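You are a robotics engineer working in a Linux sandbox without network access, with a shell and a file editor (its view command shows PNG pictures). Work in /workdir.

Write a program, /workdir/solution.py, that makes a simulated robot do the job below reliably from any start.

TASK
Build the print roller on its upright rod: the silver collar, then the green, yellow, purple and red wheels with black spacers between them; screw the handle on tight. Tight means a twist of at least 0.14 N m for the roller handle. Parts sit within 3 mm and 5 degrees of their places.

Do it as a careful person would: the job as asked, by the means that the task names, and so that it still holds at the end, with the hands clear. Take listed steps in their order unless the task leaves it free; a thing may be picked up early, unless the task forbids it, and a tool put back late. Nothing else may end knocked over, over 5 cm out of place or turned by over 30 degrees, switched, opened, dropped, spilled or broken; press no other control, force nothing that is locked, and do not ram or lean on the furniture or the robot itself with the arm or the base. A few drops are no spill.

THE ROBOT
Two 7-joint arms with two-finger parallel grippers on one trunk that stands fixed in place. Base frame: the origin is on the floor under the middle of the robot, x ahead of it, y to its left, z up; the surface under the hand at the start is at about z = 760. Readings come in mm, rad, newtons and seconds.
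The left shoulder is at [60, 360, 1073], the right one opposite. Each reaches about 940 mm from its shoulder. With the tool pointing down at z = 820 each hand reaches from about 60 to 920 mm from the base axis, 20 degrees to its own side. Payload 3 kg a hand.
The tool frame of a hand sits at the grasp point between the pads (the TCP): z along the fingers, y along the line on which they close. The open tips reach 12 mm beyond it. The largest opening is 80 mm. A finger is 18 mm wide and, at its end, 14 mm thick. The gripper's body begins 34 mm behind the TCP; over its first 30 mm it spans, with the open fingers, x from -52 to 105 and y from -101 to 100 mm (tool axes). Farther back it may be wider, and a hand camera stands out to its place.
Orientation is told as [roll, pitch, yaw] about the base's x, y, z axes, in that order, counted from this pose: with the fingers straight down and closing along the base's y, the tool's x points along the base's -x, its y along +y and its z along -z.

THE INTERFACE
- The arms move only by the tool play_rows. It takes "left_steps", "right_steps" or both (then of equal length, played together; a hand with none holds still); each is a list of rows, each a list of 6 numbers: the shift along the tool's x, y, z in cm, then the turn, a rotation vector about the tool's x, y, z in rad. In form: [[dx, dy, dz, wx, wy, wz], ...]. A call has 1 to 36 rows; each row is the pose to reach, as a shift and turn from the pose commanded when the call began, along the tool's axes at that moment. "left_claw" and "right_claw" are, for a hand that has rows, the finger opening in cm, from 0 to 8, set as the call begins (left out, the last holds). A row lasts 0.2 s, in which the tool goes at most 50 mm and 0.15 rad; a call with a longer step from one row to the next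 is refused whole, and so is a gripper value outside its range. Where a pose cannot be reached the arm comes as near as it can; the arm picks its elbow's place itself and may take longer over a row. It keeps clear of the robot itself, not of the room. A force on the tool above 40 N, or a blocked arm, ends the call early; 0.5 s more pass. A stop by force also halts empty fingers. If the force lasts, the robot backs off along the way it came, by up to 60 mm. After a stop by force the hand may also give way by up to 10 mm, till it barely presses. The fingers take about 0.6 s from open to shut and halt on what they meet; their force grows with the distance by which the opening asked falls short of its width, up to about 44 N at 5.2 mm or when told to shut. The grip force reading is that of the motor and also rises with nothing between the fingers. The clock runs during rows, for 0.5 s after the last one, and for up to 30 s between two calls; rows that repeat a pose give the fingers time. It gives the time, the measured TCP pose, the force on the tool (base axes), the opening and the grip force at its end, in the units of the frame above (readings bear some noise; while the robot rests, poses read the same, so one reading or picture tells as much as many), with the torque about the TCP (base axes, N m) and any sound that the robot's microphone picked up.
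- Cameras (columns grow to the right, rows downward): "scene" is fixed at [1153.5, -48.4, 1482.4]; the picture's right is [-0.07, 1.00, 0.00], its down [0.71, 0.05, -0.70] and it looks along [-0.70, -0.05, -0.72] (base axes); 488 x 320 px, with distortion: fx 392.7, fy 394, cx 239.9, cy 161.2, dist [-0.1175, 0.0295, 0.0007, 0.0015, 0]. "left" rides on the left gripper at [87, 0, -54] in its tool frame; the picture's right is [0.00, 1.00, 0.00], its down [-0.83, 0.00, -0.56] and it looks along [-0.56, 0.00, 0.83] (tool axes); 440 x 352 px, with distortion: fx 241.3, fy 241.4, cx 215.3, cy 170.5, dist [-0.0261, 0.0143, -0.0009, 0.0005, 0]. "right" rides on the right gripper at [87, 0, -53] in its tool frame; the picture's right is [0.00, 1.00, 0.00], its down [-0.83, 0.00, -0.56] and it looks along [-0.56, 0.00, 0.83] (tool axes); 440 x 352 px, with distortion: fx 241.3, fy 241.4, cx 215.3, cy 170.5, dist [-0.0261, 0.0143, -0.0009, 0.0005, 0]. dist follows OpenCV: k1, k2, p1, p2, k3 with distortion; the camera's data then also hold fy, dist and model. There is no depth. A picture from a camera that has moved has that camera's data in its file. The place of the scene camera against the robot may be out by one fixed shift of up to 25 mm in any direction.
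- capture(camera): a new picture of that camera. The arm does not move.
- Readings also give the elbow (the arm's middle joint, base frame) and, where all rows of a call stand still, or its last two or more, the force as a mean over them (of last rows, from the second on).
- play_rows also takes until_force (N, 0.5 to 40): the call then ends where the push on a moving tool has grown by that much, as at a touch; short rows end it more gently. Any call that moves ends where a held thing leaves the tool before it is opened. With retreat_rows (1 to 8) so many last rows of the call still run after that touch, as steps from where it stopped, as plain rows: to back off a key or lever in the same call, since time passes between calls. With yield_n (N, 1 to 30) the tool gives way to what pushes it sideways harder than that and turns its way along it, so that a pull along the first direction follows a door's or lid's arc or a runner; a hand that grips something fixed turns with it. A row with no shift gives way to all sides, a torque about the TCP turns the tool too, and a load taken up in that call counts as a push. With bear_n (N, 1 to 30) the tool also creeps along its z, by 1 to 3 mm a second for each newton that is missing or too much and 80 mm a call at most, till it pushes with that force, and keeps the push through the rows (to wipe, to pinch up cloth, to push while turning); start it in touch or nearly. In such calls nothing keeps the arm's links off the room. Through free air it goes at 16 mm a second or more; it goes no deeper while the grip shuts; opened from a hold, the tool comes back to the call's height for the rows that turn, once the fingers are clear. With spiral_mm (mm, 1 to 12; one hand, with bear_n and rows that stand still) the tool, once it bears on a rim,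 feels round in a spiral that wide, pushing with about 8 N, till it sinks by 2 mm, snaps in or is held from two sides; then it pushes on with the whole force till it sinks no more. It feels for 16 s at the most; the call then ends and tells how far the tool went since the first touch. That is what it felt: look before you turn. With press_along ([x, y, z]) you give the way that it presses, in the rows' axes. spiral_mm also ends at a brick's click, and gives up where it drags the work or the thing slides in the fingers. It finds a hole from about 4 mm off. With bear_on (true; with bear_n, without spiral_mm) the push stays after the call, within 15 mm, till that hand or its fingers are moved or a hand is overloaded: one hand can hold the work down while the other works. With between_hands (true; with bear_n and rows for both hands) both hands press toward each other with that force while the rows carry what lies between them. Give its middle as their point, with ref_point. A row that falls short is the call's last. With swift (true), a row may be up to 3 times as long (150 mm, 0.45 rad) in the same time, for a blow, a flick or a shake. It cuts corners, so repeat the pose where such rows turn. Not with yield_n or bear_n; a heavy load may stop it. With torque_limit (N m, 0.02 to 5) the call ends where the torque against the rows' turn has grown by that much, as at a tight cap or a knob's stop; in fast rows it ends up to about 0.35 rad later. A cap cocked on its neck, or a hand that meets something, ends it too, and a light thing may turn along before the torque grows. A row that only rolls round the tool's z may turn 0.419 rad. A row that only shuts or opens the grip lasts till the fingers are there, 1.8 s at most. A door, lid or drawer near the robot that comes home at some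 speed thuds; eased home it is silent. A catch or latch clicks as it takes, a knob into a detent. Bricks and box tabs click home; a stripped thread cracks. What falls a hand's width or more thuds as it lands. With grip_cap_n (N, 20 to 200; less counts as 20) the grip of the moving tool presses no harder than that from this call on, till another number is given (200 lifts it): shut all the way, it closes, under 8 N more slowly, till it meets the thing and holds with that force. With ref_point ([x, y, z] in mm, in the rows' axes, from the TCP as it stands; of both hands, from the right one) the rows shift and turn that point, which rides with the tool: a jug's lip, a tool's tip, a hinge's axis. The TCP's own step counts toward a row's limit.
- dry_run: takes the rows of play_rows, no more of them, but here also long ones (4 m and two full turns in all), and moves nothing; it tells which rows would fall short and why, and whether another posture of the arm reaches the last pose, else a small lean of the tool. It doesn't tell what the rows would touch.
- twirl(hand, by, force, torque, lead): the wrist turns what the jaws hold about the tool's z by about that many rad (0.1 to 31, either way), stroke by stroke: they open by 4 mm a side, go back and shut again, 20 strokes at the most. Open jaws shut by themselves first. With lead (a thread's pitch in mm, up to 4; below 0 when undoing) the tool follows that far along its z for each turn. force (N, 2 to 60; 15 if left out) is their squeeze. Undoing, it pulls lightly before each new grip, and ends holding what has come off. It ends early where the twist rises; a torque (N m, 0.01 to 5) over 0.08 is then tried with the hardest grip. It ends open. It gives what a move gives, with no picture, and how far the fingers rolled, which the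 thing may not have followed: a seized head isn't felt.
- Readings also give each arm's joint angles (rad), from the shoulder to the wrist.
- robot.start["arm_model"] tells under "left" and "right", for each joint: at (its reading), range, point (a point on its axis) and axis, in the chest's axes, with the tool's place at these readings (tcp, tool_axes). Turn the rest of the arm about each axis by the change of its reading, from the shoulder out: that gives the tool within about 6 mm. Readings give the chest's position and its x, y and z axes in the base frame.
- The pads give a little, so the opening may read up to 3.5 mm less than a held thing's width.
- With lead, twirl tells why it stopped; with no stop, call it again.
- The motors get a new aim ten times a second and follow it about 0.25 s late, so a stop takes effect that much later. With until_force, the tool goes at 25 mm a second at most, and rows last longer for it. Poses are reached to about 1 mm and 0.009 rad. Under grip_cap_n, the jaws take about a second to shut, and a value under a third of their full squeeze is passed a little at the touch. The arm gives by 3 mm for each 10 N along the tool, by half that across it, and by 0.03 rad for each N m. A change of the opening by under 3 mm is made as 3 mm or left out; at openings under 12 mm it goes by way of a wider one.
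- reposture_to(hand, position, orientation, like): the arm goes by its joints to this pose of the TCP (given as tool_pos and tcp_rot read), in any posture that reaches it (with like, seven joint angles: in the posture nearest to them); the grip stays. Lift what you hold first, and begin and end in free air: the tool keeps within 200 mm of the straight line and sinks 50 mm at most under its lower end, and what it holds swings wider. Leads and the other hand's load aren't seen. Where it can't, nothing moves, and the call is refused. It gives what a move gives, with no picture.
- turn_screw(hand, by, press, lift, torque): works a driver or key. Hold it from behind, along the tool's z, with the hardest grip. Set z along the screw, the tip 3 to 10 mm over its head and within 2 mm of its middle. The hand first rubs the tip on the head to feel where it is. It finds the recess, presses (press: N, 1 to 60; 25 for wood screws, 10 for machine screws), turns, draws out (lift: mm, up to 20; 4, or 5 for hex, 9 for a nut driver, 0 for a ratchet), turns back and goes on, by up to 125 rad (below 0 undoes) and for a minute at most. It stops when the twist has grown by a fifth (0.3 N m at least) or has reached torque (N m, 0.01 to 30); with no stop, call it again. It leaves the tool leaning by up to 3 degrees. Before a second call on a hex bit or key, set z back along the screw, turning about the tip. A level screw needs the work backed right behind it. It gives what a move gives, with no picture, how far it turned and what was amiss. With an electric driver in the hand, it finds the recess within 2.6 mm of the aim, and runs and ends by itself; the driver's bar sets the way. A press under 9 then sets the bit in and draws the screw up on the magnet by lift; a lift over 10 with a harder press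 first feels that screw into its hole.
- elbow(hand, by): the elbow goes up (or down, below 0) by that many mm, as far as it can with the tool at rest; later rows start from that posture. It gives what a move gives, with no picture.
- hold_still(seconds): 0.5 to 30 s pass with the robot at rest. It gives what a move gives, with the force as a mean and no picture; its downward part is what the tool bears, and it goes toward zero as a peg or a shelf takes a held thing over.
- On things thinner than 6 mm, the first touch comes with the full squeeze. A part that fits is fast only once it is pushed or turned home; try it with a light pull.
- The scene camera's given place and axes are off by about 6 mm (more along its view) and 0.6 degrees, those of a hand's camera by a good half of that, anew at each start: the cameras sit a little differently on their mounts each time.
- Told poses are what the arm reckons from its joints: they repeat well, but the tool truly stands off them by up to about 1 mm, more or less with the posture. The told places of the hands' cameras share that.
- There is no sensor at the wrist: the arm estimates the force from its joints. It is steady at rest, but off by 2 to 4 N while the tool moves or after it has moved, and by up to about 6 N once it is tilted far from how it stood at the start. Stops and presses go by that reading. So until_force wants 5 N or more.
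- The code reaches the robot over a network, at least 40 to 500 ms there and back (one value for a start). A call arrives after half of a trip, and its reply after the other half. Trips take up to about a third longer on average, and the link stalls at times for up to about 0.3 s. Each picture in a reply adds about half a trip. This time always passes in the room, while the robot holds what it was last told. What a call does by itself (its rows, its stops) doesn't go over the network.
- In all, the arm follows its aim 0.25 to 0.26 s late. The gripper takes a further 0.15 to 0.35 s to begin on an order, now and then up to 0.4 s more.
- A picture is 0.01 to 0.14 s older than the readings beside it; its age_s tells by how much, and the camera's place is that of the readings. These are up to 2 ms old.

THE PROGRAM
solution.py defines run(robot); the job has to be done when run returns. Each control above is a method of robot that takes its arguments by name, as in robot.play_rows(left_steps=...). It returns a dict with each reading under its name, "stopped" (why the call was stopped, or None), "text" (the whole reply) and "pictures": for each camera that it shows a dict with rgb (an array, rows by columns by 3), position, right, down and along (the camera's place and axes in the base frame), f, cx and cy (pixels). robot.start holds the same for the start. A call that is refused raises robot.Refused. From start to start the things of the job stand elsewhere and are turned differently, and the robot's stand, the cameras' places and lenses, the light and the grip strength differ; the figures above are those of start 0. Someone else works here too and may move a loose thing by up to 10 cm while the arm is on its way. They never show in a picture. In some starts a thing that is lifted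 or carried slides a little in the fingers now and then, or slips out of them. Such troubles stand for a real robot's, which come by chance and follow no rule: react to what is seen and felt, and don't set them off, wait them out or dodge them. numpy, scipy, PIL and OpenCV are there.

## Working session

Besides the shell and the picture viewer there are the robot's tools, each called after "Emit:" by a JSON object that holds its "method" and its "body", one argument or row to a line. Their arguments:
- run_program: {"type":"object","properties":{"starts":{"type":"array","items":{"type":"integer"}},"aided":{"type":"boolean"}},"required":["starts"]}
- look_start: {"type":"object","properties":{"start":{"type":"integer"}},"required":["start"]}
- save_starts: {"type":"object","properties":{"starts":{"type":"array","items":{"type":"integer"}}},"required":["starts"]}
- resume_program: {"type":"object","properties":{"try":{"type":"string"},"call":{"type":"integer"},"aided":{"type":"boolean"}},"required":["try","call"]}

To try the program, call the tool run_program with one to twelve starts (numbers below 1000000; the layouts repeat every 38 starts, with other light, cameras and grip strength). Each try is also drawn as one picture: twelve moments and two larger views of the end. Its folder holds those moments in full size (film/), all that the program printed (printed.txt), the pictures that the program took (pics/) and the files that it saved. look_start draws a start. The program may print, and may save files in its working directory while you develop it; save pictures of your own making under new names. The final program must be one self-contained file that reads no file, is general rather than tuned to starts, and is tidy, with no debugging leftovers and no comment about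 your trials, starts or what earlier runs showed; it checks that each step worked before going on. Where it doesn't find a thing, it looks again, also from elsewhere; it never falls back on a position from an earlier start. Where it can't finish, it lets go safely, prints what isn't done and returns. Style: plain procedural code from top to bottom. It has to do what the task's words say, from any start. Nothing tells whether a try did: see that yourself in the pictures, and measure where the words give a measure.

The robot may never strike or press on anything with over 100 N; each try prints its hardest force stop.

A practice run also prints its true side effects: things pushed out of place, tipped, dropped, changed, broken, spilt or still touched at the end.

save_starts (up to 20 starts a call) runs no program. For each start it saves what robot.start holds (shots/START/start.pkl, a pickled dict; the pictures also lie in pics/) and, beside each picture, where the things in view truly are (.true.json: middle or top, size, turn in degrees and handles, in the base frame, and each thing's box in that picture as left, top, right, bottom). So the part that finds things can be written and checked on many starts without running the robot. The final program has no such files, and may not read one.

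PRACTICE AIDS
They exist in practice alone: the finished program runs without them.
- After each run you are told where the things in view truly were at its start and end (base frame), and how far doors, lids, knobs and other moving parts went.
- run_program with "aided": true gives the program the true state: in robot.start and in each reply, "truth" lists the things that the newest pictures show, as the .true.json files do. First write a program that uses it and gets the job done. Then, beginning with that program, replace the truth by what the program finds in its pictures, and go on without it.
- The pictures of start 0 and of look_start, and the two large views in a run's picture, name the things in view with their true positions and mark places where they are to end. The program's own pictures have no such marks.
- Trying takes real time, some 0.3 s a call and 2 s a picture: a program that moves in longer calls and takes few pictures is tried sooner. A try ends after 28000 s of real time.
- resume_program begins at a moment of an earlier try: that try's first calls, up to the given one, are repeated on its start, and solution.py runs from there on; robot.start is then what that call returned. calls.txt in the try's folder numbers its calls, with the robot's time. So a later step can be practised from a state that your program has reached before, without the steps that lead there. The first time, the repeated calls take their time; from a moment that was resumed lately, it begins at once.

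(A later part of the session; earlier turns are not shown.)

View /tmp/m1.png

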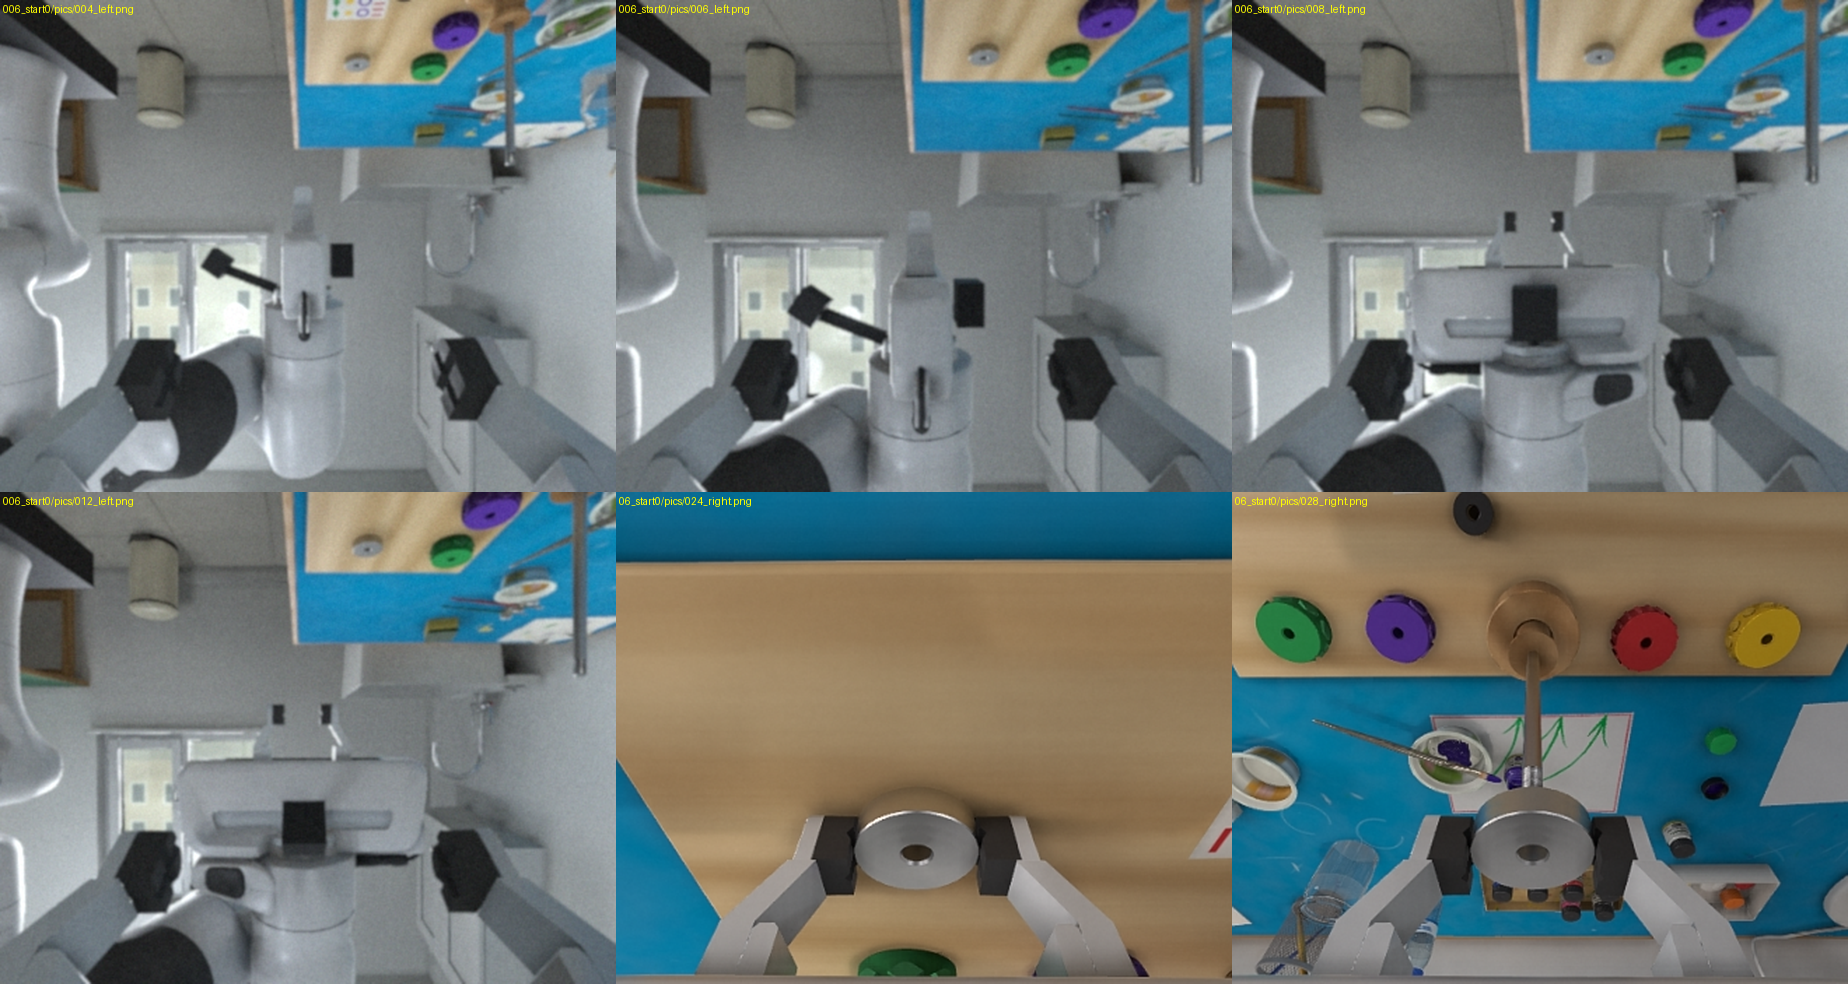

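Emit:
{"method": "run_program", "body": {
  "starts": [0],
  "aided": true
}}

```text
start 0: the program ran to its end; ended at 44 s after 38 calls; force stops 0; side effects: none; picture: runs/007_start0/film.png
truly, at the start (base frame, mm): collar middle [635.0, -295.0, 774.0], turned -90.0 degrees; print wheel middle [745.0, -300.0, 779.0], turned -90.0 degrees; spacer ring middle [663.0, -142.0, 774.0], turned 125.0 degrees; print wheel middle [751.0, 92.0, 779.0], turned -109.0 degrees; spacer ring middle [550.0, 27.0, 771.0], turned 133.0 degrees; print wheel middle [745.0, -210.0, 779.0], turned -90.0 degrees; spacer ring middle [714.0, 176.0, 774.0], turned -134.0 degrees; print wheel middle [754.0, -7.0, 779.0], turned 89.0 degrees; roller handle middle [574.0, -115.0, 782.0], turned 58.0 degrees; roller rod middle [745.0, -100.0, 870.0], turned -90.0 degrees; roller work board middle [675.0, -100.0, 782.0], turned -90.0 degrees; wide flat paintbrush middle [863.0, -220.0, 794.0], turned 65.0 degrees
truly, at the end (base frame, mm): collar middle [745.0, -100.0, 844.0], turned -91.0 degrees; print wheel middle [745.0, -300.0, 779.0], turned -90.0 degrees; spacer ring middle [663.0, -142.0, 774.0], turned 125.0 degrees; print wheel middle [751.0, 92.0, 779.0], turned -109.0 degrees; spacer ring middle [548.0, 27.0, 770.0], turned 132.0 degrees; print wheel middle [745.0, -210.0, 779.0], turned -90.0 degrees; spacer ring middle [714.0, 176.0, 774.0], turned -134.0 degrees; print wheel middle [754.0, -7.0, 779.0], turned 89.0 degrees; roller handle middle [575.0, -113.0, 782.0], turned 83.0 degrees; roller rod middle [745.0, -100.0, 870.0], turned -90.0 degrees; roller work board middle [675.0, -100.0, 782.0], turned -90.0 degrees; wide flat paintbrush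 middle [863.0, -220.0, 794.0], turned 65.0 degrees; violet paint jar middle [905.0, -117.0, 779.0], turned -98.0 degrees; mixing cup middle [882.0, -186.0, 775.0], turned -90.0 degrees; grass painting middle [911.0, -101.0, 760.0], its own corners [[837.0, 3.0, 760.0], [840.0, -208.0, 760.0], [988.0, -205.0, 760.0], [987.0, 5.0, 760.0]], 100% lying open; bottle cap middle [870.0, 100.0, 766.0], turned -90.0 degrees
move right [ 754.2 -100.7  948. ] -> [750.0, -99.7, 948.3] [0.0, -0.002, 0.0] F [-1.5, -0.6, 0.3] T [-0.06, 0.14, -0.01] gap 37.2 26.4 t 38.2 stopped in row 2 (right hand): the force on the tool changed by as much as was asked; the commanded pose now lies on the row's line, as far along as the tool got []
    collar [751.0, -100.0, 940.0] -90.0 0 [935.0, 945.0]
    roller rod [748.0, -100.0, 871.0] -90.0 2 [769.0, 973.0]
move right [ 759.2 -100.7  948. ] -> [754.3, -99.5, 948.4] [0.0, 0.005, 0.002] F [-6.3, -0.1, 0.8] T [-0.14, 0.08, -0.05] gap 37.2 26.4 t 39.6 stopped in row 2 (right hand): the force on the tool changed by as much as was asked; the commanded pose now lies on the row's line, as far along as the tool got []
    collar [755.0, -100.0, 940.0] -90.0 1 [935.0, 945.0]
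    roller rod [751.0, -100.0, 872.0] -90.0 3 [769.0, 974.0]
move right [ 744.2 -100.7  948. ] -> [745.8, -100.9, 948.6] [0.0, 0.002, 0.0] F [0.5, -0.3, -0.2] T [-0.14, 0.19, 0.03] gap 37.2 25.9 t 41.1 None []
    collar [746.0, -101.0, 940.0] -90.0 1 [935.0, 945.0]
    roller rod [745.0, -101.0, 870.0] -90.0 1 [769.0, 972.0]
move right [ 744.2 -100.7  948. ] -> [745.8, -101.0, 948.7] [0.0, 0.002, 0.0] F [0.7, -0.2, 0.3] T [-0.15, 0.21, 0.03] gap 60.2 0.2 t 43.1 None []
clock: 43.1
left_tool_pos: [540.1, 250.4, 1080.1]
left_tcp_rot: [0.001, -0.002, -0.002]
left_ft_force: [-0.5, 1.2, -0.2]
left_mean force: [-0.52, 1.21, -0.17]
left_wrist_torque: [-0.09, -0.13, -0.03]
left_finger_gap: 79.9
left_grasp_force: 0.1
left_joint angles: [0.229, -0.171, -0.003, 2.241, -0.003, 1.07, 0.225]
left_elbow: [86.9, 353.9, 1397.8]
right_tool_pos: [745.8, -101.0, 948.7]
right_tcp_rot: [0.0, 0.002, 0.0]
right_ft_force: [0.7, -0.2, 0.3]
right_mean force: [0.66, -0.3, 0.13]
right_wrist_torque: [-0.15, 0.21, 0.03]
right_finger_gap: 60.2
right_grasp_force: 0.2
right_joint angles: [0.138, 0.724, 0.309, 1.349, -0.227, 1.103, 0.476]
right_elbow: [321.9, -298.0, 1257.0]
right joints allow a turn about the tool's z of: [1.745, -4.363]
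chest position: [0.0, -0.0, 1073.1]
chest axes: [[1.0, 0.0, 0.0], [0.0, 1.0, 0.0], [0.0, 0.0, 1.0]]
    collar [745.0, -100.0, 844.0] -91.0 0 [839.0, 849.0]
    roller rod [745.0, -100.0, 870.0] -90.0 0 [769.0, 972.0]
move right [ 744.2 -100.7 1008. ] -> [745.7, -101.4, 1008.7] [0.0, 0.002, 0.0] F [1.1, -0.3, -0.3] T [-0.04, 0.22, 0.07] gap 60.2 0.1 t 44.2 None []
    collar [745.0, -100.0, 844.0] -91.0 0 [839.0, 849.0]
    roller rod [745.0, -100.0, 870.0] -90.0 0 [769.0, 972.0]
```

```bash
cd /workdir; cat > dev/lib0.py <<'E'
import numpy as np, cv2, pickle
from scipy.spatial.transform import Rotation as Rot
R0=np.diag([-1.,1,-1])
def rot(rpy): return Rot.from_euler('xyz',rpy).as_matrix()@R0
def ori(yaw=0,pitch=0,roll=0): return rot([roll,pitch,yaw])
class S: pass
s=S()
def init(robot):
    s.robot=robot; s.last=robot.start; s.cmd={}; s.log=[]; s.quiet=False
    for h in('left','right'): s.cmd[h]=pose(h)
def pose(h): return np.array(s.last[h+'_tool_pos'],float),rot(s.last[h+'_tcp_rot'])
def rows_to(h,p,R,step=45,astep=0.14,n=None):
    p0,Q=s.cmd[h]
    d=Q.T@(np.array(p,float)-p0); w=Rot.from_matrix(Q.T@R).as_rotvec()
    if n is None: n=max(1,int(np.ceil(max(np.linalg.norm(d)/step,np.linalg.norm(w)/astep))))
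    return [list(map(float,np.r_[d*k/n/10,w*k/n])) for k in range(1,n+1)]
def rep(h,r,tag=''):
    print(tag,h[0],'->',r[h+'_tool_pos'],r[h+'_tcp_rot'],'F',r[h+'_ft_force'],'T',r[h+'_wrist_torque'],'gap',r[h+'_finger_gap'],r[h+'_grasp_force'],'t',r['clock'],(r['stopped'] or '')[:70],[l for l in r['text'].split('\n') if not l.startswith(('left','right','clock','chest','stopped'))] or '')
def move(h,p,R,claw=None,step=45,hold=0,**kw):
    rows=rows_to(h,p,R,step); rows+= [rows[-1]]*hold
    a={h+'_steps':rows}
    if claw is not None: a[h+'_claw']=claw/10
    r=s.robot.play_rows(**a,**kw); s.last=r
    p=np.array(p,float)
    if r['stopped']:
        p0=s.cmd[h][0]; d=p-p0
        if "row's line" in r['stopped'] and d@d>1: s.cmd[h]=(p0+d*((pose(h)[0]-p0)@d)/(d@d),R)
        else: s.cmd[h]=pose(h)
    else: s.cmd[h]=(p,R)
    if not s.quiet or r['stopped']: rep(h,r,'mv '+str(np.round(p,1)))
    return r
def snap(c,tag=''):
    r=s.robot.capture(camera=c); s.last={**s.last,**r}
    pic=dict(r['pictures'][c])
    s.log.append(dict(tag=tag,cam=c,pic=pic,truth=r.get('truth'),read={k:v for k,v in s.last.items() if k not in('pictures','truth','arm_model')}))
    return r['pictures'][c]
def dump(): pickle.dump(s.log,open('log.pkl','wb'))
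def tr(*names):
    for t in s.last.get('truth') or []:
        if t['name'] in names: print('   ',t['name'],t['centre'],t['yaw'],t['tilt'],t['foot_top_z'])
def near(name,p):
    L=[t for t in s.last['truth'] if t['name']==name]
    return min(L,key=lambda t:np.linalg.norm(np.array(t['centre'])-p))
E
cat dev/lib0.py > solution.py; cat >> solution.py <<'E'
def run(robot):
    init(robot); s.quiet=True
    rod=np.array([745,-100,972.])
    parts=[('collar',[635,-295,774],38,'right',0),('print wheel',[745,-300,779],53,'right',0),('spacer ring',[663,-142,774],28,'right',0.5),
      ('print wheel',[751,92,779],53,'left',0),('spacer ring',[714,176,774],28,'left',0),('print wheel',[745,-210,779],53,'right',-0.9),
      ('spacer ring',[550,27,771],28,'left',0),('print wheel',[754,-7,779],53,'left',0.9)]
    park={'left':[520,300,1050],'right':[520,-400,1050]}
    top=839
    for k,(name,c,D,h,yaw) in enumerate(parts):
        c=np.array(c,float); H=20 if D>50 else 10
        o='left' if h=='right' else 'right'
        if np.linalg.norm(s.cmd[o][0]-park[o])>5: move(o,park[o],ori())
        op=min(80,D+24)
        for rep_ in range(3):
            move(h,[c[0],c[1],1020],ori(yaw))
            move(h,[c[0],c[1],815],ori(yaw),claw=op)
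            snap(h,'pre'); t=near(name,c)
            if np.linalg.norm(t['centre']-c)>3: c=np.array(t['centre']); print('moved',c); continue
            r=move(h,[c[0],c[1],782.5],ori(yaw),step=15,until_force=8)
            if r['stopped']: snap(h,'pre'); c=np.array(near(name,c)['centre']); move(h,s.cmd[h][0]+[0,0,40],ori(yaw)); continue
            r=move(h,*s.cmd[h],claw=0,hold=3,grip_cap_n=200); rep(h,r,'grip')
            move(h,[c[0],c[1],830],ori(yaw))
            snap(h,'held'); t=near(name,c+[0,0,48]); print(t)
            if t['tilt']>4:
                c=np.array([640,60,774.])
                move(h,[c[0],c[1],830],ori(yaw)); move(h,[c[0],c[1],780],ori(yaw),step=10,until_force=6)
                move(h,*s.cmd[h],claw=op,hold=3); move(h,[c[0],c[1],830],ori(yaw)); snap(h,'set'); c=np.array(near(name,c)['centre']); continue
            break
        move(h,[c[0],c[1],1010],ori(yaw))
        move(h,[745,-100,1010],ori())
        snap(h,'above'); t=near(name,rod+[0,0,30]); tr('roller rod'); print(t)
        off=pose(h)[0]-t['centre']
        for dx in ([3.5,2.75,2.,1.25,0] if k<4 else [0]):
            p=rod+off+[dx*(k%2==0),dx*(k%2),H/2+5]
            move(h,p,ori()); 
            e=p-pose(h)[0]
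            r=move(h,p+[0,0,-17],ori(),step=5,until_force=6); rep(h,r,'try %s %s'%(dx,e.round(1)))
            if not r['stopped']: break
            move(h,p,ori())
        z=max(943,top+H/2+off[2]+1)
        r=move(h,[p[0]-dx*(k%2==0),p[1]-dx*(k%2),z],ori(),step=10,until_force=8)
        r=move(h,*s.cmd[h],claw=op,hold=3); rep(h,r,'rel')
        move(h,[745,-100,1010],ori())
        snap(h,'after'); top+=H; print(near(name,np.array([745,-100,top-H/2]))); tr('roller rod')
    dump()
E
```

```text
(no output)
```

Emit:
{"method": "run_program", "body": {
  "starts": [0],
  "aided": true
}}

```text
start 0: the program ran to its end; ended at 218 s after 176 calls; force stops 0; side effects: none; picture: runs/008_start0/film.png
truly, at the start (base frame, mm): collar middle [635.0, -295.0, 774.0], turned -90.0 degrees; print wheel middle [745.0, -300.0, 779.0], turned -90.0 degrees; spacer ring middle [663.0, -142.0, 774.0], turned 125.0 degrees; print wheel middle [751.0, 92.0, 779.0], turned -109.0 degrees; spacer ring middle [550.0, 27.0, 771.0], turned 133.0 degrees; print wheel middle [745.0, -210.0, 779.0], turned -90.0 degrees; spacer ring middle [714.0, 176.0, 774.0], turned -134.0 degrees; print wheel middle [754.0, -7.0, 779.0], turned 89.0 degrees; roller handle middle [574.0, -115.0, 782.0], turned 58.0 degrees; roller rod middle [745.0, -100.0, 870.0], turned -90.0 degrees; roller work board middle [675.0, -100.0, 782.0], turned -90.0 degrees; wide flat paintbrush middle [863.0, -220.0, 794.0], turned 65.0 degrees
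truly, at the end (base frame, mm): collar middle [745.0, -99.0, 844.0], turned -90.0 degrees; print wheel middle [745.0, -99.0, 859.0], turned -91.0 degrees; spacer ring middle [745.0, -99.0, 874.0], turned 104.0 degrees; print wheel middle [734.0, -37.0, 793.0], turned -73.0 degrees; print wheel middle [745.0, -100.0, 889.0], turned -37.0 degrees; spacer ring middle [714.0, 176.0, 774.0], turned -134.0 degrees; print wheel middle [754.0, -7.0, 779.0], turned 89.0 degrees; roller handle middle [575.0, -113.0, 782.0], turned 83.0 degrees; roller rod middle [745.0, -100.0, 870.0], turned -90.0 degrees; roller work board middle [675.0, -100.0, 782.0], turned -90.0 degrees; violet paint jar middle [905.0, -117.0, 779.0], turned -98.0 degrees; wide flat paintbrush middle [863.0, -220.0, 794.0], turned 65.0 degrees; bottle cap middle [870.0, 100.0, 766.0], turned -90.0 degrees; grass painting middle [911.0, -101.0, 760.0], its own corners [[837.0, 3.0, 760.0], [840.0, -208.0, 760.0], [988.0, -205.0, 760.0], [987.0, 5.0, 760.0]], 100% lying open; mixing cup middle [882.0, -186.0, 775.0], turned -90.0 degrees; paint jar lid middle [940.0, 115.0, 765.0], turned -70.0 degrees
truly, parts that move: pen drawer slides from 0 (shut) to 320 (open) mm: 0 at the start, 0 to 0 on the way, 0 at the end
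2, 0.0] F [1.4, -0.5, 0.9] T [-0.05, 0.24, 0.16] gap 0.0 34.2 t 148.5  
{'name': 'spacer ring', 'centre': [549.0, 27.0, 771.0], 'size': [28.0, 28.0, 10.0], 'yaw': 133.0, 'tilt': 28, 'foot_top_z': [757.0, 784.0]}
mv [640.  60. 780.] l -> [640.9, 121.5, 781.3] [-0.002, -0.002, 0.0] F [-0.6, -1.9, 1.5] T [0.08, 0.12, 0.11] gap 0.0 33.7 t 153.8 stopped in row 5 (left hand): the force on the tool changed by as much 
grip l -> [548.9, 88.3, 782.9] [-0.002, -0.002, -0.002] F [0.0, 0.9, 0.3] T [-0.05, 0.01, 0.04] gap 0.0 25.7 t 163.9  
{'name': 'spacer ring', 'centre': [549.0, 27.0, 771.0], 'size': [28.0, 28.0, 10.0], 'yaw': 132.0, 'tilt': 28, 'foot_top_z': [757.0, 784.0]}
grip l -> [549.1, 89.2, 782.8] [-0.002, -0.001, -0.002] F [0.5, 2.8, 2.0] T [-0.29, 0.03, -0.07] gap 0.0 29.8 t 178.7  
{'name': 'spacer ring', 'centre': [549.0, 27.0, 771.0], 'size': [28.0, 28.0, 10.0], 'yaw': 132.0, 'tilt': 27, 'foot_top_z': [757.0, 784.0]}
    roller rod [745.0, -100.0, 870.0] -90.0 0 [769.0, 972.0]
{'name': 'spacer ring', 'centre': [745.0, -99.0, 874.0], 'size': [28.0, 28.0, 10.0], 'yaw': 104.0, 'tilt': 0, 'foot_top_z': [869.0, 879.0]}
try 0 [  1.1 -63.    1.1] l -> [745.0, 22.9, 1101.3] [-0.001, -0.002, -0.002] F [0.2, -1.0, -0.3] T [0.16, -0.01, 0.12] gap 52.4 0.2 t 193.4  
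rel l -> [745.2, 22.9, 1070.7] [-0.001, -0.004, -0.002] F [0.3, 0.8, 1.7] T [0.0, 0.17, 0.19] gap 52.4 0.0 t 196.5  
{'name': 'spacer ring', 'centre': [745.0, -99.0, 874.0], 'size': [28.0, 28.0, 10.0], 'yaw': 104.0, 'tilt': 0, 'foot_top_z': [869.0, 879.0]}
    roller rod [745.0, -100.0, 870.0] -90.0 0 [769.0, 972.0]
grip l -> [754.7, 54.7, 782.4] [0.0, 0.002, 0.904] F [0.4, -0.4, 0.2] T [0.05, 0.13, 0.17] gap 0.0 30.2 t 205.8  
{'name': 'print wheel', 'centre': [754.0, -7.0, 779.0], 'size': [53.0, 53.0, 20.0], 'yaw': 89.0, 'tilt': 0, 'foot_top_z': [769.0, 789.0]}
    roller rod [745.0, -100.0, 870.0] -90.0 0 [769.0, 972.0]
{'name': 'print wheel', 'centre': [745.0, -100.0, 889.0], 'size': [53.0, 53.0, 20.0], 'yaw': -37.0, 'tilt': 0, 'foot_top_z': [879.0, 899.0]}
try 0 [ -0.1 -62.1   0.4] l -> [744.8, 24.1, 1091.7] [0.0, 0.0, 0.002] F [1.3, -0.1, 1.4] T [0.14, 0.22, 0.05] gap 0.0 30.4 t 212.9  
rel l -> [745.0, 23.6, 1071.7] [-0.002, 0.0, 0.002] F [0.5, -0.6, 0.8] T [0.1, 0.16, 0.02] gap 76.6 0.1 t 216.4  
{'name': 'print wheel', 'centre': [745.0, -100.0, 889.0], 'size': [53.0, 53.0, 20.0], 'yaw': -37.0, 'tilt': 0, 'foot_top_z': [879.0, 899.0]}
    roller rod [745.0, -100.0, 870.0] -90.0 0 [769.0, 972.0]
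```

```bash
cd /workdir; sed -E "s/'size.*'yaw'/yaw/; s/'name': //; s/ T \[[^]]*\]//" runs/008_start0/printed.txt | cut -c1-190 | head -56
```

```text
grip r -> [635.4, -294.1, 782.7] [0.0, -0.002, -0.004] F [0.2, 0.3, 1.8] gap 37.0 43.9 t 9.2  
{'collar', 'centre': [634.0, -295.0, 822.0], yaw: -90.0, 'tilt': 0, 'foot_top_z': [816.0, 827.0]}
    roller rod [745.0, -100.0, 870.0] -90.0 0 [769.0, 972.0]
{'collar', 'centre': [746.0, -100.0, 1001.0], yaw: -90.0, 'tilt': 0, 'foot_top_z': [996.0, 1006.0]}
mv [ 748.1 -100.2  973.7] r -> [749.1, -100.0, 985.5] [0.002, -0.002, -0.004] F [1.1, -0.7, 1.1] gap 37.0 43.9 t 15.6 stopped in row 4 (right hand): the force on the tool changed by as muc 
try 3.5 [-0.4  0.1 -0.1] r -> [749.1, -100.0, 985.5] [0.002, -0.002, -0.004] F [1.1, -0.7, 1.1] gap 37.0 43.9 t 15.6 stopped in row 4 (right hand): the force on the tool changed by as muc 
try 2.75 [ 0.1 -0.1  0.3] r -> [747.4, -100.1, 973.5] [0.002, -0.002, -0.004] F [0.1, -0.8, -0.8] gap 37.0 44.1 t 18.5  
rel r -> [744.5, -100.4, 943.0] [0.002, -0.002, -0.004] F [0.0, -0.3, 0.7] gap 61.9 0.1 t 22.0  
{'collar', 'centre': [745.0, -100.0, 844.0], yaw: -90.0, 'tilt': 0, 'foot_top_z': [839.0, 849.0]}
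    roller rod [745.0, -100.0, 870.0] -90.0 0 [769.0, 972.0]
grip r -> [744.9, -299.8, 782.6] [0.0, -0.002, -0.004] F [-0.7, -0.4, -0.1] gap 53.1 44.0 t 30.3  
{'print wheel', 'centre': [745.0, -300.0, 826.0], yaw: -90.0, 'tilt': 0, 'foot_top_z': [816.0, 836.0]}
    roller rod [745.0, -100.0, 870.0] -90.0 0 [769.0, 972.0]
{'print wheel', 'centre': [746.0, -100.0, 1006.0], yaw: -90.0, 'tilt': 0, 'foot_top_z': [996.0, 1016.0]}
mv [744.2 -96.7 973.8] r -> [744.7, -96.1, 985.1] [0.002, -0.002, -0.004] F [-0.2, -0.7, 0.0] gap 53.1 43.7 t 36.6 stopped in row 4 (right hand): the force on the tool changed by as muc 
try 3.5 [0.1 0.3 0.1] r -> [744.7, -96.1, 985.1] [0.002, -0.002, -0.004] F [-0.2, -0.7, 0.0] gap 53.1 43.7 t 36.6 stopped in row 4 (right hand): the force on the tool changed by as muc 
try 2.75 [-0.4  0.   0.3] r -> [744.5, -97.4, 973.7] [0.002, -0.002, -0.004] F [-0.2, 0.3, 1.1] gap 53.1 43.4 t 39.5  
rel r -> [744.6, -100.0, 943.2] [0.002, -0.002, -0.004] F [0.2, -0.3, -0.3] gap 77.0 0.0 t 43.0  
{'print wheel', 'centre': [745.0, -100.0, 859.0], yaw: -90.0, 'tilt': 0, 'foot_top_z': [849.0, 869.0]}
    roller rod [745.0, -100.0, 870.0] -90.0 0 [769.0, 972.0]
grip r -> [662.8, -142.4, 782.3] [0.0, -0.002, 0.497] F [0.3, 0.3, 0.3] gap 26.7 44.0 t 51.0  
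{'spacer ring', 'centre': [663.0, -142.0, 822.0], yaw: 126.0, 'tilt': 0, 'foot_top_z': [817.0, 827.0]}
    roller rod [745.0, -100.0, 870.0] -90.0 0 [769.0, 972.0]
{'spacer ring', 'centre': [745.0, -100.0, 1002.0], yaw: 97.0, 'tilt': 0, 'foot_top_z': [997.0, 1007.0]}
mv [748.7 -99.8 973. ] r -> [749.2, -99.2, 985.3] [0.002, 0.0, 0.002] F [0.3, 0.0, -0.2] gap 26.7 44.1 t 57.3 stopped in row 4 (right hand): the force on the tool changed by as muc 
try 3.5 [ 0.  -0.3 -0.2] r -> [749.2, -99.2, 985.3] [0.002, 0.0, 0.002] F [0.3, 0.0, -0.2] gap 26.7 44.1 t 57.3 stopped in row 4 (right hand): the force on the tool changed by as muc 
mv [748.  -99.8 973. ] r -> [748.3, -99.1, 985.4] [0.002, 0.0, 0.002] F [0.8, -0.7, -0.3] gap 26.7 44.1 t 60.0 stopped in row 3 (right hand): the force on the tool changed by as muc 
try 2.75 [-0.1 -0.1  0.3] r -> [748.3, -99.1, 985.4] [0.002, 0.0, 0.002] F [0.8, -0.7, -0.3] gap 26.7 44.1 t 60.0 stopped in row 3 (right hand): the force on the tool changed by as muc 
mv [747.2 -99.8 973. ] r -> [747.7, -99.3, 985.3] [0.002, 0.0, 0.002] F [0.3, -0.7, 1.0] gap 26.7 44.5 t 62.9 stopped in row 4 (right hand): the force on the tool changed by as muc 
try 2.0 [-0.1 -0.4  0.4] r -> [747.7, -99.3, 985.3] [0.002, 0.0, 0.002] F [0.3, -0.7, 1.0] gap 26.7 44.5 t 62.9 stopped in row 4 (right hand): the force on the tool changed by as muc 
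try 1.25 [-0.   0.5  0.3] r -> [746.7, -100.0, 972.9] [0.002, 0.0, 0.002] F [1.1, -0.6, 0.1] gap 26.7 43.6 t 65.8  
rel r -> [745.1, -100.1, 942.6] [0.002, 0.0, 0.002] F [0.1, 0.7, 1.0] gap 51.7 0.1 t 69.3  
{'spacer ring', 'centre': [745.0, -100.0, 874.0], yaw: 98.0, 'tilt': 0, 'foot_top_z': [869.0, 879.0]}
    roller rod [745.0, -100.0, 870.0] -90.0 0 [769.0, 972.0]
grip l -> [750.2, 92.0, 783.3] [0.003, 0.0, 0.0] F [-0.7, 1.2, 4.9] gap 52.6 43.9 t 80.1  
{'print wheel', 'centre': [751.0, 92.0, 826.0], yaw: -109.0, 'tilt': 0, 'foot_top_z': [815.0, 836.0]}
    roller rod [745.0, -100.0, 870.0] -90.0 0 [769.0, 972.0]
{'print wheel', 'centre': [745.0, -38.0, 1006.0], yaw: -109.0, 'tilt': 0, 'foot_top_z': [996.0, 1016.0]}
try 3.5 [  0.4 -61.4   0.5] l -> [745.0, -35.2, 974.3] [0.0, 0.0, 0.0] F [0.4, 1.2, 2.5] gap 52.5 43.5 t 86.6  
rel l -> [744.9, -38.4, 942.6] [0.0, 0.0, 0.0] F [1.0, 2.5, 1.2] gap 77.4 0.0 t 90.2  
{'print wheel', 'centre': [745.0, -99.0, 859.0], yaw: -90.0, 'tilt': 0, 'foot_top_z': [849.0, 869.0]}
    roller rod [745.0, -100.0, 870.0] -90.0 0 [769.0, 972.0]
grip l -> [713.8, 237.7, 782.6] [0.0, 0.0, 0.0] F [0.3, 2.1, 2.1] gap 0.0 34.0 t 99.3  
{'spacer ring', 'centre': [714.0, 176.0, 774.0], yaw: -134.0, 'tilt': 0, 'foot_top_z': [769.0, 779.0]}
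    roller rod [745.0, -100.0, 870.0] -90.0 0 [769.0, 972.0]
{'spacer ring', 'centre': [745.0, -99.0, 874.0], yaw: 106.0, 'tilt': 0, 'foot_top_z': [869.0, 879.0]}
try 0 [  0.5 -63.   -0.1] l -> [745.5, 22.9, 1100.9] [-0.002, -0.002, 0.0] F [0.2, 0.8, 2.0] gap 0.0 33.9 t 107.6  
rel l -> [745.2, 21.9, 1040.3] [-0.002, -0.002, 0.0] F [-1.7, 0.7, -0.4] gap 51.5 0.1 t 113.3  
{'spacer ring', 'centre': [745.0, -99.0, 874.0], yaw: 106.0, 'tilt': 0, 'foot_top_z': [869.0, 879.0]}
    roller rod [745.0, -100.0, 870.0] -90.0 0 [769.0, 972.0]
grip r -> [745.4, -209.7, 782.6] [0.003, 0.003, -0.9] F [0.3, -0.9, 3.6] gap 52.6 44.4 t 126.1  
{'print wheel', 'centre': [744.0, -210.0, 826.0], yaw: -90.0, 'tilt': 0, 'foot_top_z': [816.0, 836.0]}
    roller rod [745.0, -100.0, 870.0] -90.0 0 [769.0, 972.0]
{'print wheel', 'centre': [745.0, -100.0, 1006.0], yaw: -39.0, 'tilt': 0, 'foot_top_z': [996.0, 1016.0]}
try 0 [ 0.1 -0.1 -0.4] r -> [745.4, -99.8, 973.4] [0.0, 0.002, 0.0] F [0.4, -0.4, 0.4] gap 52.6 44.1 t 132.7  
rel r -> [744.5, -100.4, 943.1] [0.0, 0.002, 0.0] F [0.3, -1.1, 0.4] gap 76.6 0.1 t 136.1  
```

```bash
cd /workdir; cat > dev/cam.py <<'E'
import numpy as np, cv2, pickle
def axes(p): return np.array([p['right'],p['down'],p['along']],float)
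def project(p,P):
    P=np.asarray(P,float); q=(P-p['position'])@axes(p).T
    z=np.maximum(q[...,2],1e-3); x=q[...,0]/z; y=q[...,1]/z
    k1,k2,p1,p2,k3=p['dist']; r=np.minimum(x*x+y*y,4); g=1+r*(k1+r*(k2+r*k3))
    return np.stack([p['f']*(x*g+2*p1*x*y+p2*(r+2*x*x))+p['cx'],p['fy']*(y*g+p1*(r+2*y*y)+2*p2*x*y)+p['cy']],-1)
def ray(p,uv):
    K=np.array([[p['f'],0,p['cx']],[0,p['fy'],p['cy']],[0,0,1.]])
    q=cv2.undistortPoints(np.asarray(uv,float).reshape(-1,1,2),K,np.asarray(p['dist'],float)).reshape(-1,2)
    d=np.c_[q,np.ones(len(q))]@axes(p); return d/np.linalg.norm(d,axis=1,keepdims=True)
def onplane(p,uv,z):
    d=ray(p,uv); return p['position']+d*((z-p['position'][2])/d[:,2:3])
def tri(obs):
    A=np.zeros((3,3));b=np.zeros(3)
    for p,uv in obs:
        d=ray(p,uv)[0]; M=np.eye(3)-np.outer(d,d); A+=M; b+=M@p['position']
    return np.linalg.solve(A,b)
E
cat > /tmp/a.py <<'E'
import sys; sys.path.insert(0,'/workdir/dev')
from cam import *
L=pickle.load(open('/workdir/runs/004_start0/log.pkl','rb'))
for l in L: print(l['tag'],l['pic']['position'])
p=L[2]['pic']; q=L[3]['pic']
print('hole',onplane(p,[499/2,(993-704)/2],782),'tip top',onplane(p,[459/2,(1160-704)/2],790))
print(onplane(q,[(1432-880)/2,(1203-704)/2],782),onplane(q,[(1270-880)/2,(1225-704)/2],782))
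# zooms
def zoom(p,box,k=6):
    x0,y0,x1,y1=box
    return cv2.resize(p['rgb'][y0:y1,x0:x1],None,fx=k,fy=k,interpolation=cv2.INTER_CUBIC)
a=zoom(L[5]['pic'],(190,262,240,352),7); b=zoom(L[4]['pic'],(190,150,240,240),7); c=zoom(L[2]['pic'],(200,120,290,246),5); d=zoom(L[6]['pic'],(160,130,270,256),5)
cv2.imwrite('/tmp/m1.png',np.hstack([a,b,c,d])[...,::-1])
E
python3 /tmp/a.py
```

```text
collar [ 548.  -294.3  884.3]
wheels [ 633.8 -260.   884.2]
handle [ 473.5 -129.6  903.9]
handle [ 528.5 -280.5  904.4]
rodtop [ 658.4  -99.9 1054.2]
rodside [568.3 -99.6 935.7]
rodside [ 568.6 -100.1  865.5]
tilted [443.3  30.1 883.6]
wheels [643.8  50.6 883.6]
hole [[ 539.08085625 -110.38978196  782.        ]] tip top [[ 599.25515152 -120.41968574  790.        ]]
[[ 541.46557626 -115.20358727  782.        ]] [[ 607.08085785 -125.46342945  782.        ]]
```

View /tmp/m1.png

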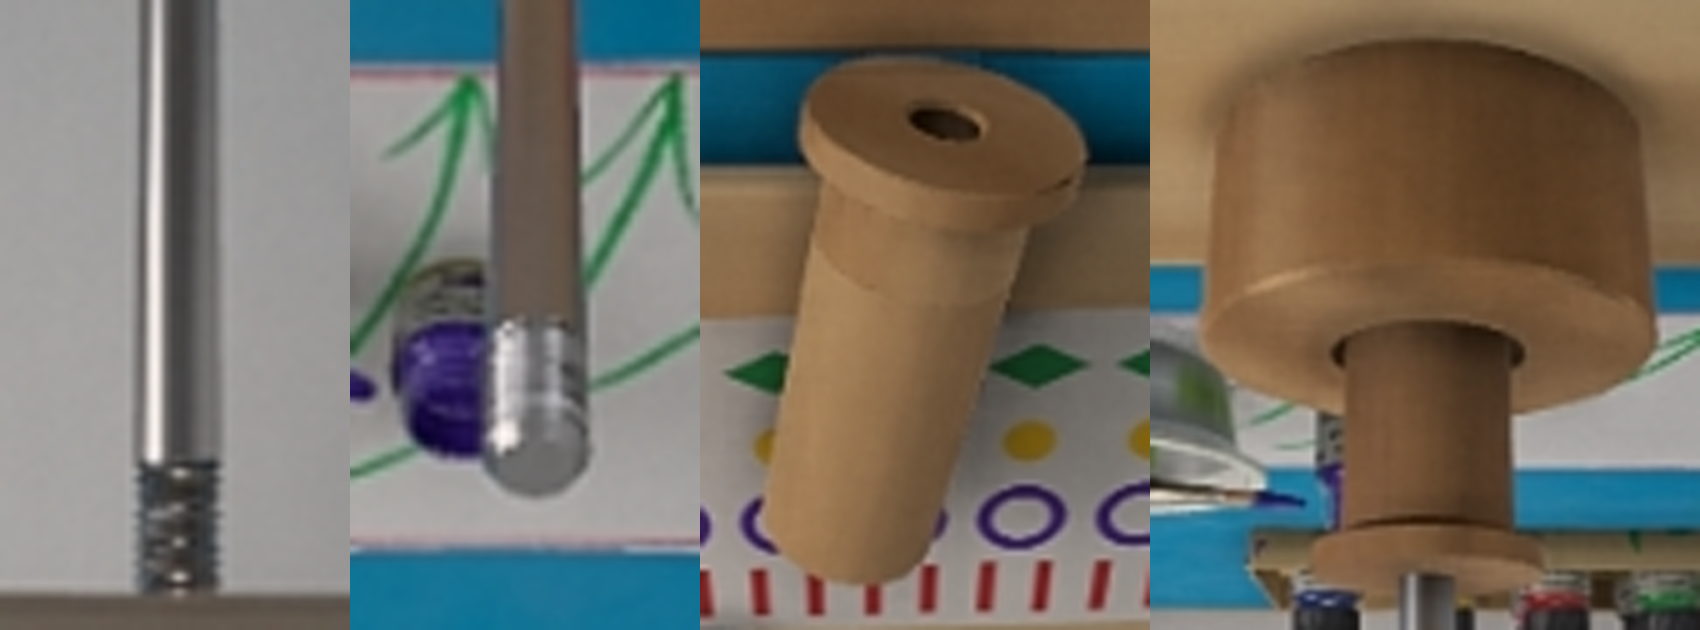

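```bash
cd /workdir; cat > dev/kin.py <<'E'
import numpy as np, pickle
from scipy.spatial.transform import Rotation as Rot
from scipy.optimize import least_squares
R0=np.diag([-1.,1,-1])
def ori(yaw=0,pitch=0,roll=0): return Rot.from_euler('xyz',[roll,pitch,yaw]).as_matrix()@R0
d=pickle.load(open('/workdir/shots/0/start.pkl','rb')); AM=d['arm_model']; CH=np.array([0,0,1073.1])
def rod(a,t):
    K=np.array([[0,-a[2],a[1]],[a[2],0,-a[0]],[-a[1],a[0],0]]); return np.eye(3)+np.sin(t)*K+(1-np.cos(t))*K@K
def fk(h,q):
    m=AM[h]; R=np.eye(3); t=np.zeros(3); pts=[];ax=[]
    for i in range(7):
        a=np.array(m['axis'][i]);a=a/np.linalg.norm(a);p=np.array(m['point'][i])
        pts.append(R@p+t+CH); ax.append(R@a)
        Q=rod(a,q[i]-m['at'][i]); t=t+R@(p-Q@p); R=R@Q
    return R@np.array(m['tcp'])+t+CH, R@np.array(m['tool_axes']).T, np.array(pts), np.array(ax)
def ik(h,p,R,q0,w=0.02):
    lo,hi=np.array(AM[h]['range']).T
    def f(q):
        a,B,_,_=fk(h,q); return np.r_[(a-p)/100,Rot.from_matrix(R.T@B).as_rotvec()*3,w*(q-q0),w*0.5*((q-(lo+hi)/2)/((hi-lo)/2))**5]
    r=least_squares(f,np.clip(q0,lo+.01,hi-.01),bounds=(lo,hi)); a,B,pts,_=fk(h,r.x)
    return r.x,np.linalg.norm(a-p),np.linalg.norm(Rot.from_matrix(R.T@B).as_rotvec()),pts
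if __name__=='__main__':
    np.set_printoptions(precision=2,suppress=True,linewidth=200)
    for h,sg in(('right',1),('left',-1)):
      for P in ([595,50*sg,822],[795,-100*sg,822],[795,100*sg,822]):
        print(h,P)
        for ang in (30,60,90,120):
            q=np.array(AM[h]['at']); yaw=sg*np.radians(ang-180)
            for k in np.linspace(0,1,8)[1:]:
                q,e,ea,pts=ik(h,np.array(P)+(1-k)*np.array([0,-200*sg,200]),ori(yaw*min(1,k*1.5),np.radians(85)*k),q)
            print('  dir',ang,q,round(e,1),round(ea,3),'elbow',pts[3].round(),'wrist',pts[5].round())
E
python3 dev/kin.py
```

```text
right [595, 50, 822]
  dir 30 [ 1.98  1.73 -1.29  1.85  2.86  0.35  1.96] 41.1 0.31 elbow [  11.  -45. 1001.] wrist [375.  64. 900.]
  dir 60 [0.28 0.75 0.25 2.03 2.5  1.08 0.08] 0.0 0.0 elbow [ 318. -265. 1249.] wrist [ 489. -118.  927.]
  dir 90 [0.02 0.91 0.44 1.81 1.66 1.06 0.4 ] 0.0 0.0 elbow [ 355. -320. 1208.] wrist [ 560. -149.  921.]
  dir 120 [0.04 1.12 0.42 1.41 1.05 1.4  0.74] 0.0 0.0 elbow [ 376. -314. 1143.] wrist [ 644. -153.  905.]
right [795, -100, 822]
  dir 30 [ 0.31  0.91 -0.01  1.64  2.86  0.91  0.16] 0.0 0.0 elbow [ 347. -269. 1201.] wrist [ 616. -187.  927.]
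  dir 60 [-0.17  1.08  0.47  1.47  1.84  0.85  0.44] 0.0 0.0 elbow [ 375. -376. 1157.] wrist [ 663. -254.  919.]
  dir 90 [-0.24  1.38  0.63  1.03  0.96  1.18  0.93] 0.0 0.0 elbow [ 385. -391. 1069.] wrist [ 724. -302.  892.]
  dir 120 [-0.18  1.73  1.14  0.47  0.15  1.67  1.21] 47.2 0.117 elbow [ 375. -342.  990.] wrist [ 755. -320.  890.]
right [795, 100, 822]
  dir 30 [ 0.23  1.73  1.12  0.86 -0.16 -0.58  2.08] 17.3 0.111 elbow [ 341. -217.  988.] wrist [578.  57. 836.]
  dir 60 [-0.1   1.73  1.39  1.04  0.99  0.17  0.52] 0.0 0.0 elbow [ 376. -309. 1009.] wrist [657. -51. 916.]
  dir 90 [0.15 1.73 1.06 0.47 0.54 0.98 1.19] 8.4 0.015 elbow [ 352. -244.  984.] wrist [ 703. -105.  876.]
  dir 120 [0.08 1.73 1.17 0.47 0.22 1.37 1.25] 72.6 0.167 elbow [ 360. -261.  992.] wrist [ 721. -140.  894.]
left [595, -50, 822]
  dir 30 [ 1.98  1.73 -1.29  1.85  2.86  0.35  1.96] 41.1 0.31 elbow [  11.   45. 1001.] wrist [375. -64. 900.]
  dir 60 [0.33 0.74 0.19 2.03 2.52 1.1  0.11] 0.0 0.0 elbow [ 313.  256. 1251.] wrist [487. 117. 927.]
  dir 90 [0.08 0.89 0.37 1.81 1.7  1.1  0.41] 0.0 0.0 elbow [ 351.  308. 1213.] wrist [560. 149. 920.]
  dir 120 [0.08 1.11 0.37 1.4  1.1  1.43 0.73] 0.0 0.0 elbow [ 374.  306. 1146.] wrist [645. 153. 906.]
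left [795, 100, 822]
  dir 30 [ 0.31  0.91 -0.01  1.64  2.86  0.91  0.16] 0.0 0.0 elbow [ 347.  269. 1200.] wrist [616. 187. 927.]
  dir 60 [-0.17  1.08  0.47  1.47  1.84  0.85  0.44] 0.0 0.0 elbow [ 375.  377. 1157.] wrist [663. 254. 919.]
  dir 90 [-0.25  1.38  0.63  1.03  0.96  1.17  0.93] 0.0 0.0 elbow [ 385.  391. 1069.] wrist [724. 302. 892.]
  dir 120 [-0.18  1.73  1.14  0.47  0.15  1.67  1.21] 47.1 0.117 elbow [375. 342. 990.] wrist [754. 320. 890.]
left [795, -100, 822]
  dir 30 [ 0.23  1.73  1.12  0.86 -0.16 -0.58  2.08] 17.3 0.111 elbow [341. 217. 988.] wrist [577. -57. 836.]
  dir 60 [-0.1   1.73  1.39  1.04  0.99  0.17  0.52] 0.0 0.0 elbow [ 376.  309. 1009.] wrist [657.  51. 916.]
  dir 90 [0.15 1.73 1.06 0.47 0.54 0.98 1.19] 8.3 0.014 elbow [352. 244. 984.] wrist [703. 105. 876.]
  dir 120 [0.08 1.73 1.17 0.47 0.22 1.37 1.25] 72.6 0.167 elbow [360. 261. 992.] wrist [721. 140. 894.]
```

```bash
cd /workdir; python3 - <<'E'
s=open('dev/lib0.py').read()
s=s.replace("    else: s.cmd[h]=(p,R)\n","    elif np.linalg.norm(pose(h)[0]-p)>4 and np.linalg.norm(r[h+'_ft_force'])<6: s.cmd[h]=pose(h); print('SHORT')\n    else: s.cmd[h]=(p,R)\n")
s+='''
def call(name,h,**kw):
    r=getattr(s.robot,name)(hand=h,**kw); s.last=r; s.cmd[h]=pose(h); rep(h,r,name); return r
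'''
open('dev/lib0.py','w').write(s)
E
cat dev/lib0.py > solution.py; cat >> solution.py <<'E'
def run(robot):
    init(robot); h='right'; D=np.radians
    move('left',[500,300,1050],ori())
    move(h,[560,-150,950],ori(D(90)),claw=50)
    move(h,[560,-150,950],ori(D(171)))
    move(h,[575,-113,830],ori(D(171),D(-15)))
    snap(h,'handle'); tr('roller handle')
    c=np.array(near('roller handle',np.zeros(3))['centre']); a=np.array([np.cos(D(-9)),np.sin(D(-9)),0])
    g=c+a*15+[0,0,2]
    move(h,g+[0,0,30],ori(D(171),D(-15)))
    move(h,g,ori(D(171),D(-15)),step=10,until_force=8)
    move(h,*s.cmd[h],claw=0,hold=3)
    move(h,[560,-150,950],ori(D(171),D(-15)))
    snap(h,'held'); tr('roller handle')
    move(h,[560,-200,950],ori(D(30)))
    move(h,[600,-200,950],ori(D(-110),D(0)))
    move(h,[650,-200,900],ori(D(-110),D(75)))
    print(s.last['right_joint angles'],s.last['right_elbow'])
    snap(h,'held'); snap('scene'); tr('roller handle')
    move(h,[650,-30,900],ori(D(-110),D(75)))
    move(h,[650,-30,830],ori(D(-110),D(75)))
    move(h,[650,-30,815],ori(D(-110),D(75)),step=3,until_force=6)
    print(s.last['right_joint angles'],s.last['right_elbow'])
    move(h,*s.cmd[h],claw=50,hold=3)
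    snap(h,'stood'); snap('scene'); tr('roller handle')
    move(h,s.cmd[h][0]+[0,0,80],s.cmd[h][1])
    move(h,[620,-100,950],ori(D(-60)))
    c=np.array(near('roller handle',np.zeros(3))['centre'])
    move(h,c+[0,0,70],ori(D(0)))
    snap(h,'pre'); tr('roller handle')
    move(h,c+[0,0,15],ori(D(0)),step=10,until_force=8)
    move(h,*s.cmd[h],claw=0,hold=3)
    move(h,[c[0],c[1],1040],ori())
    move(h,[745,-100,1035],ori())
    snap(h,'above'); tr('roller handle','roller rod')
    off=pose(h)[0]-near('roller handle',np.zeros(3))['centre']
    move(h,np.array([745,-100,972+35+5])+off,ori())
    move(h,np.array([745,-100,972+35-15])+off,ori(),step=3,until_force=6)
    snap(h,'on'); tr('roller handle','roller rod')
    for k in range(3):
        r=call('twirl',h,by=6.28,force=15,torque=0.2,lead=1.25)
        snap(h,'tw'); tr('roller handle','roller rod')
    dump()
E
```

```text
(no output)
```

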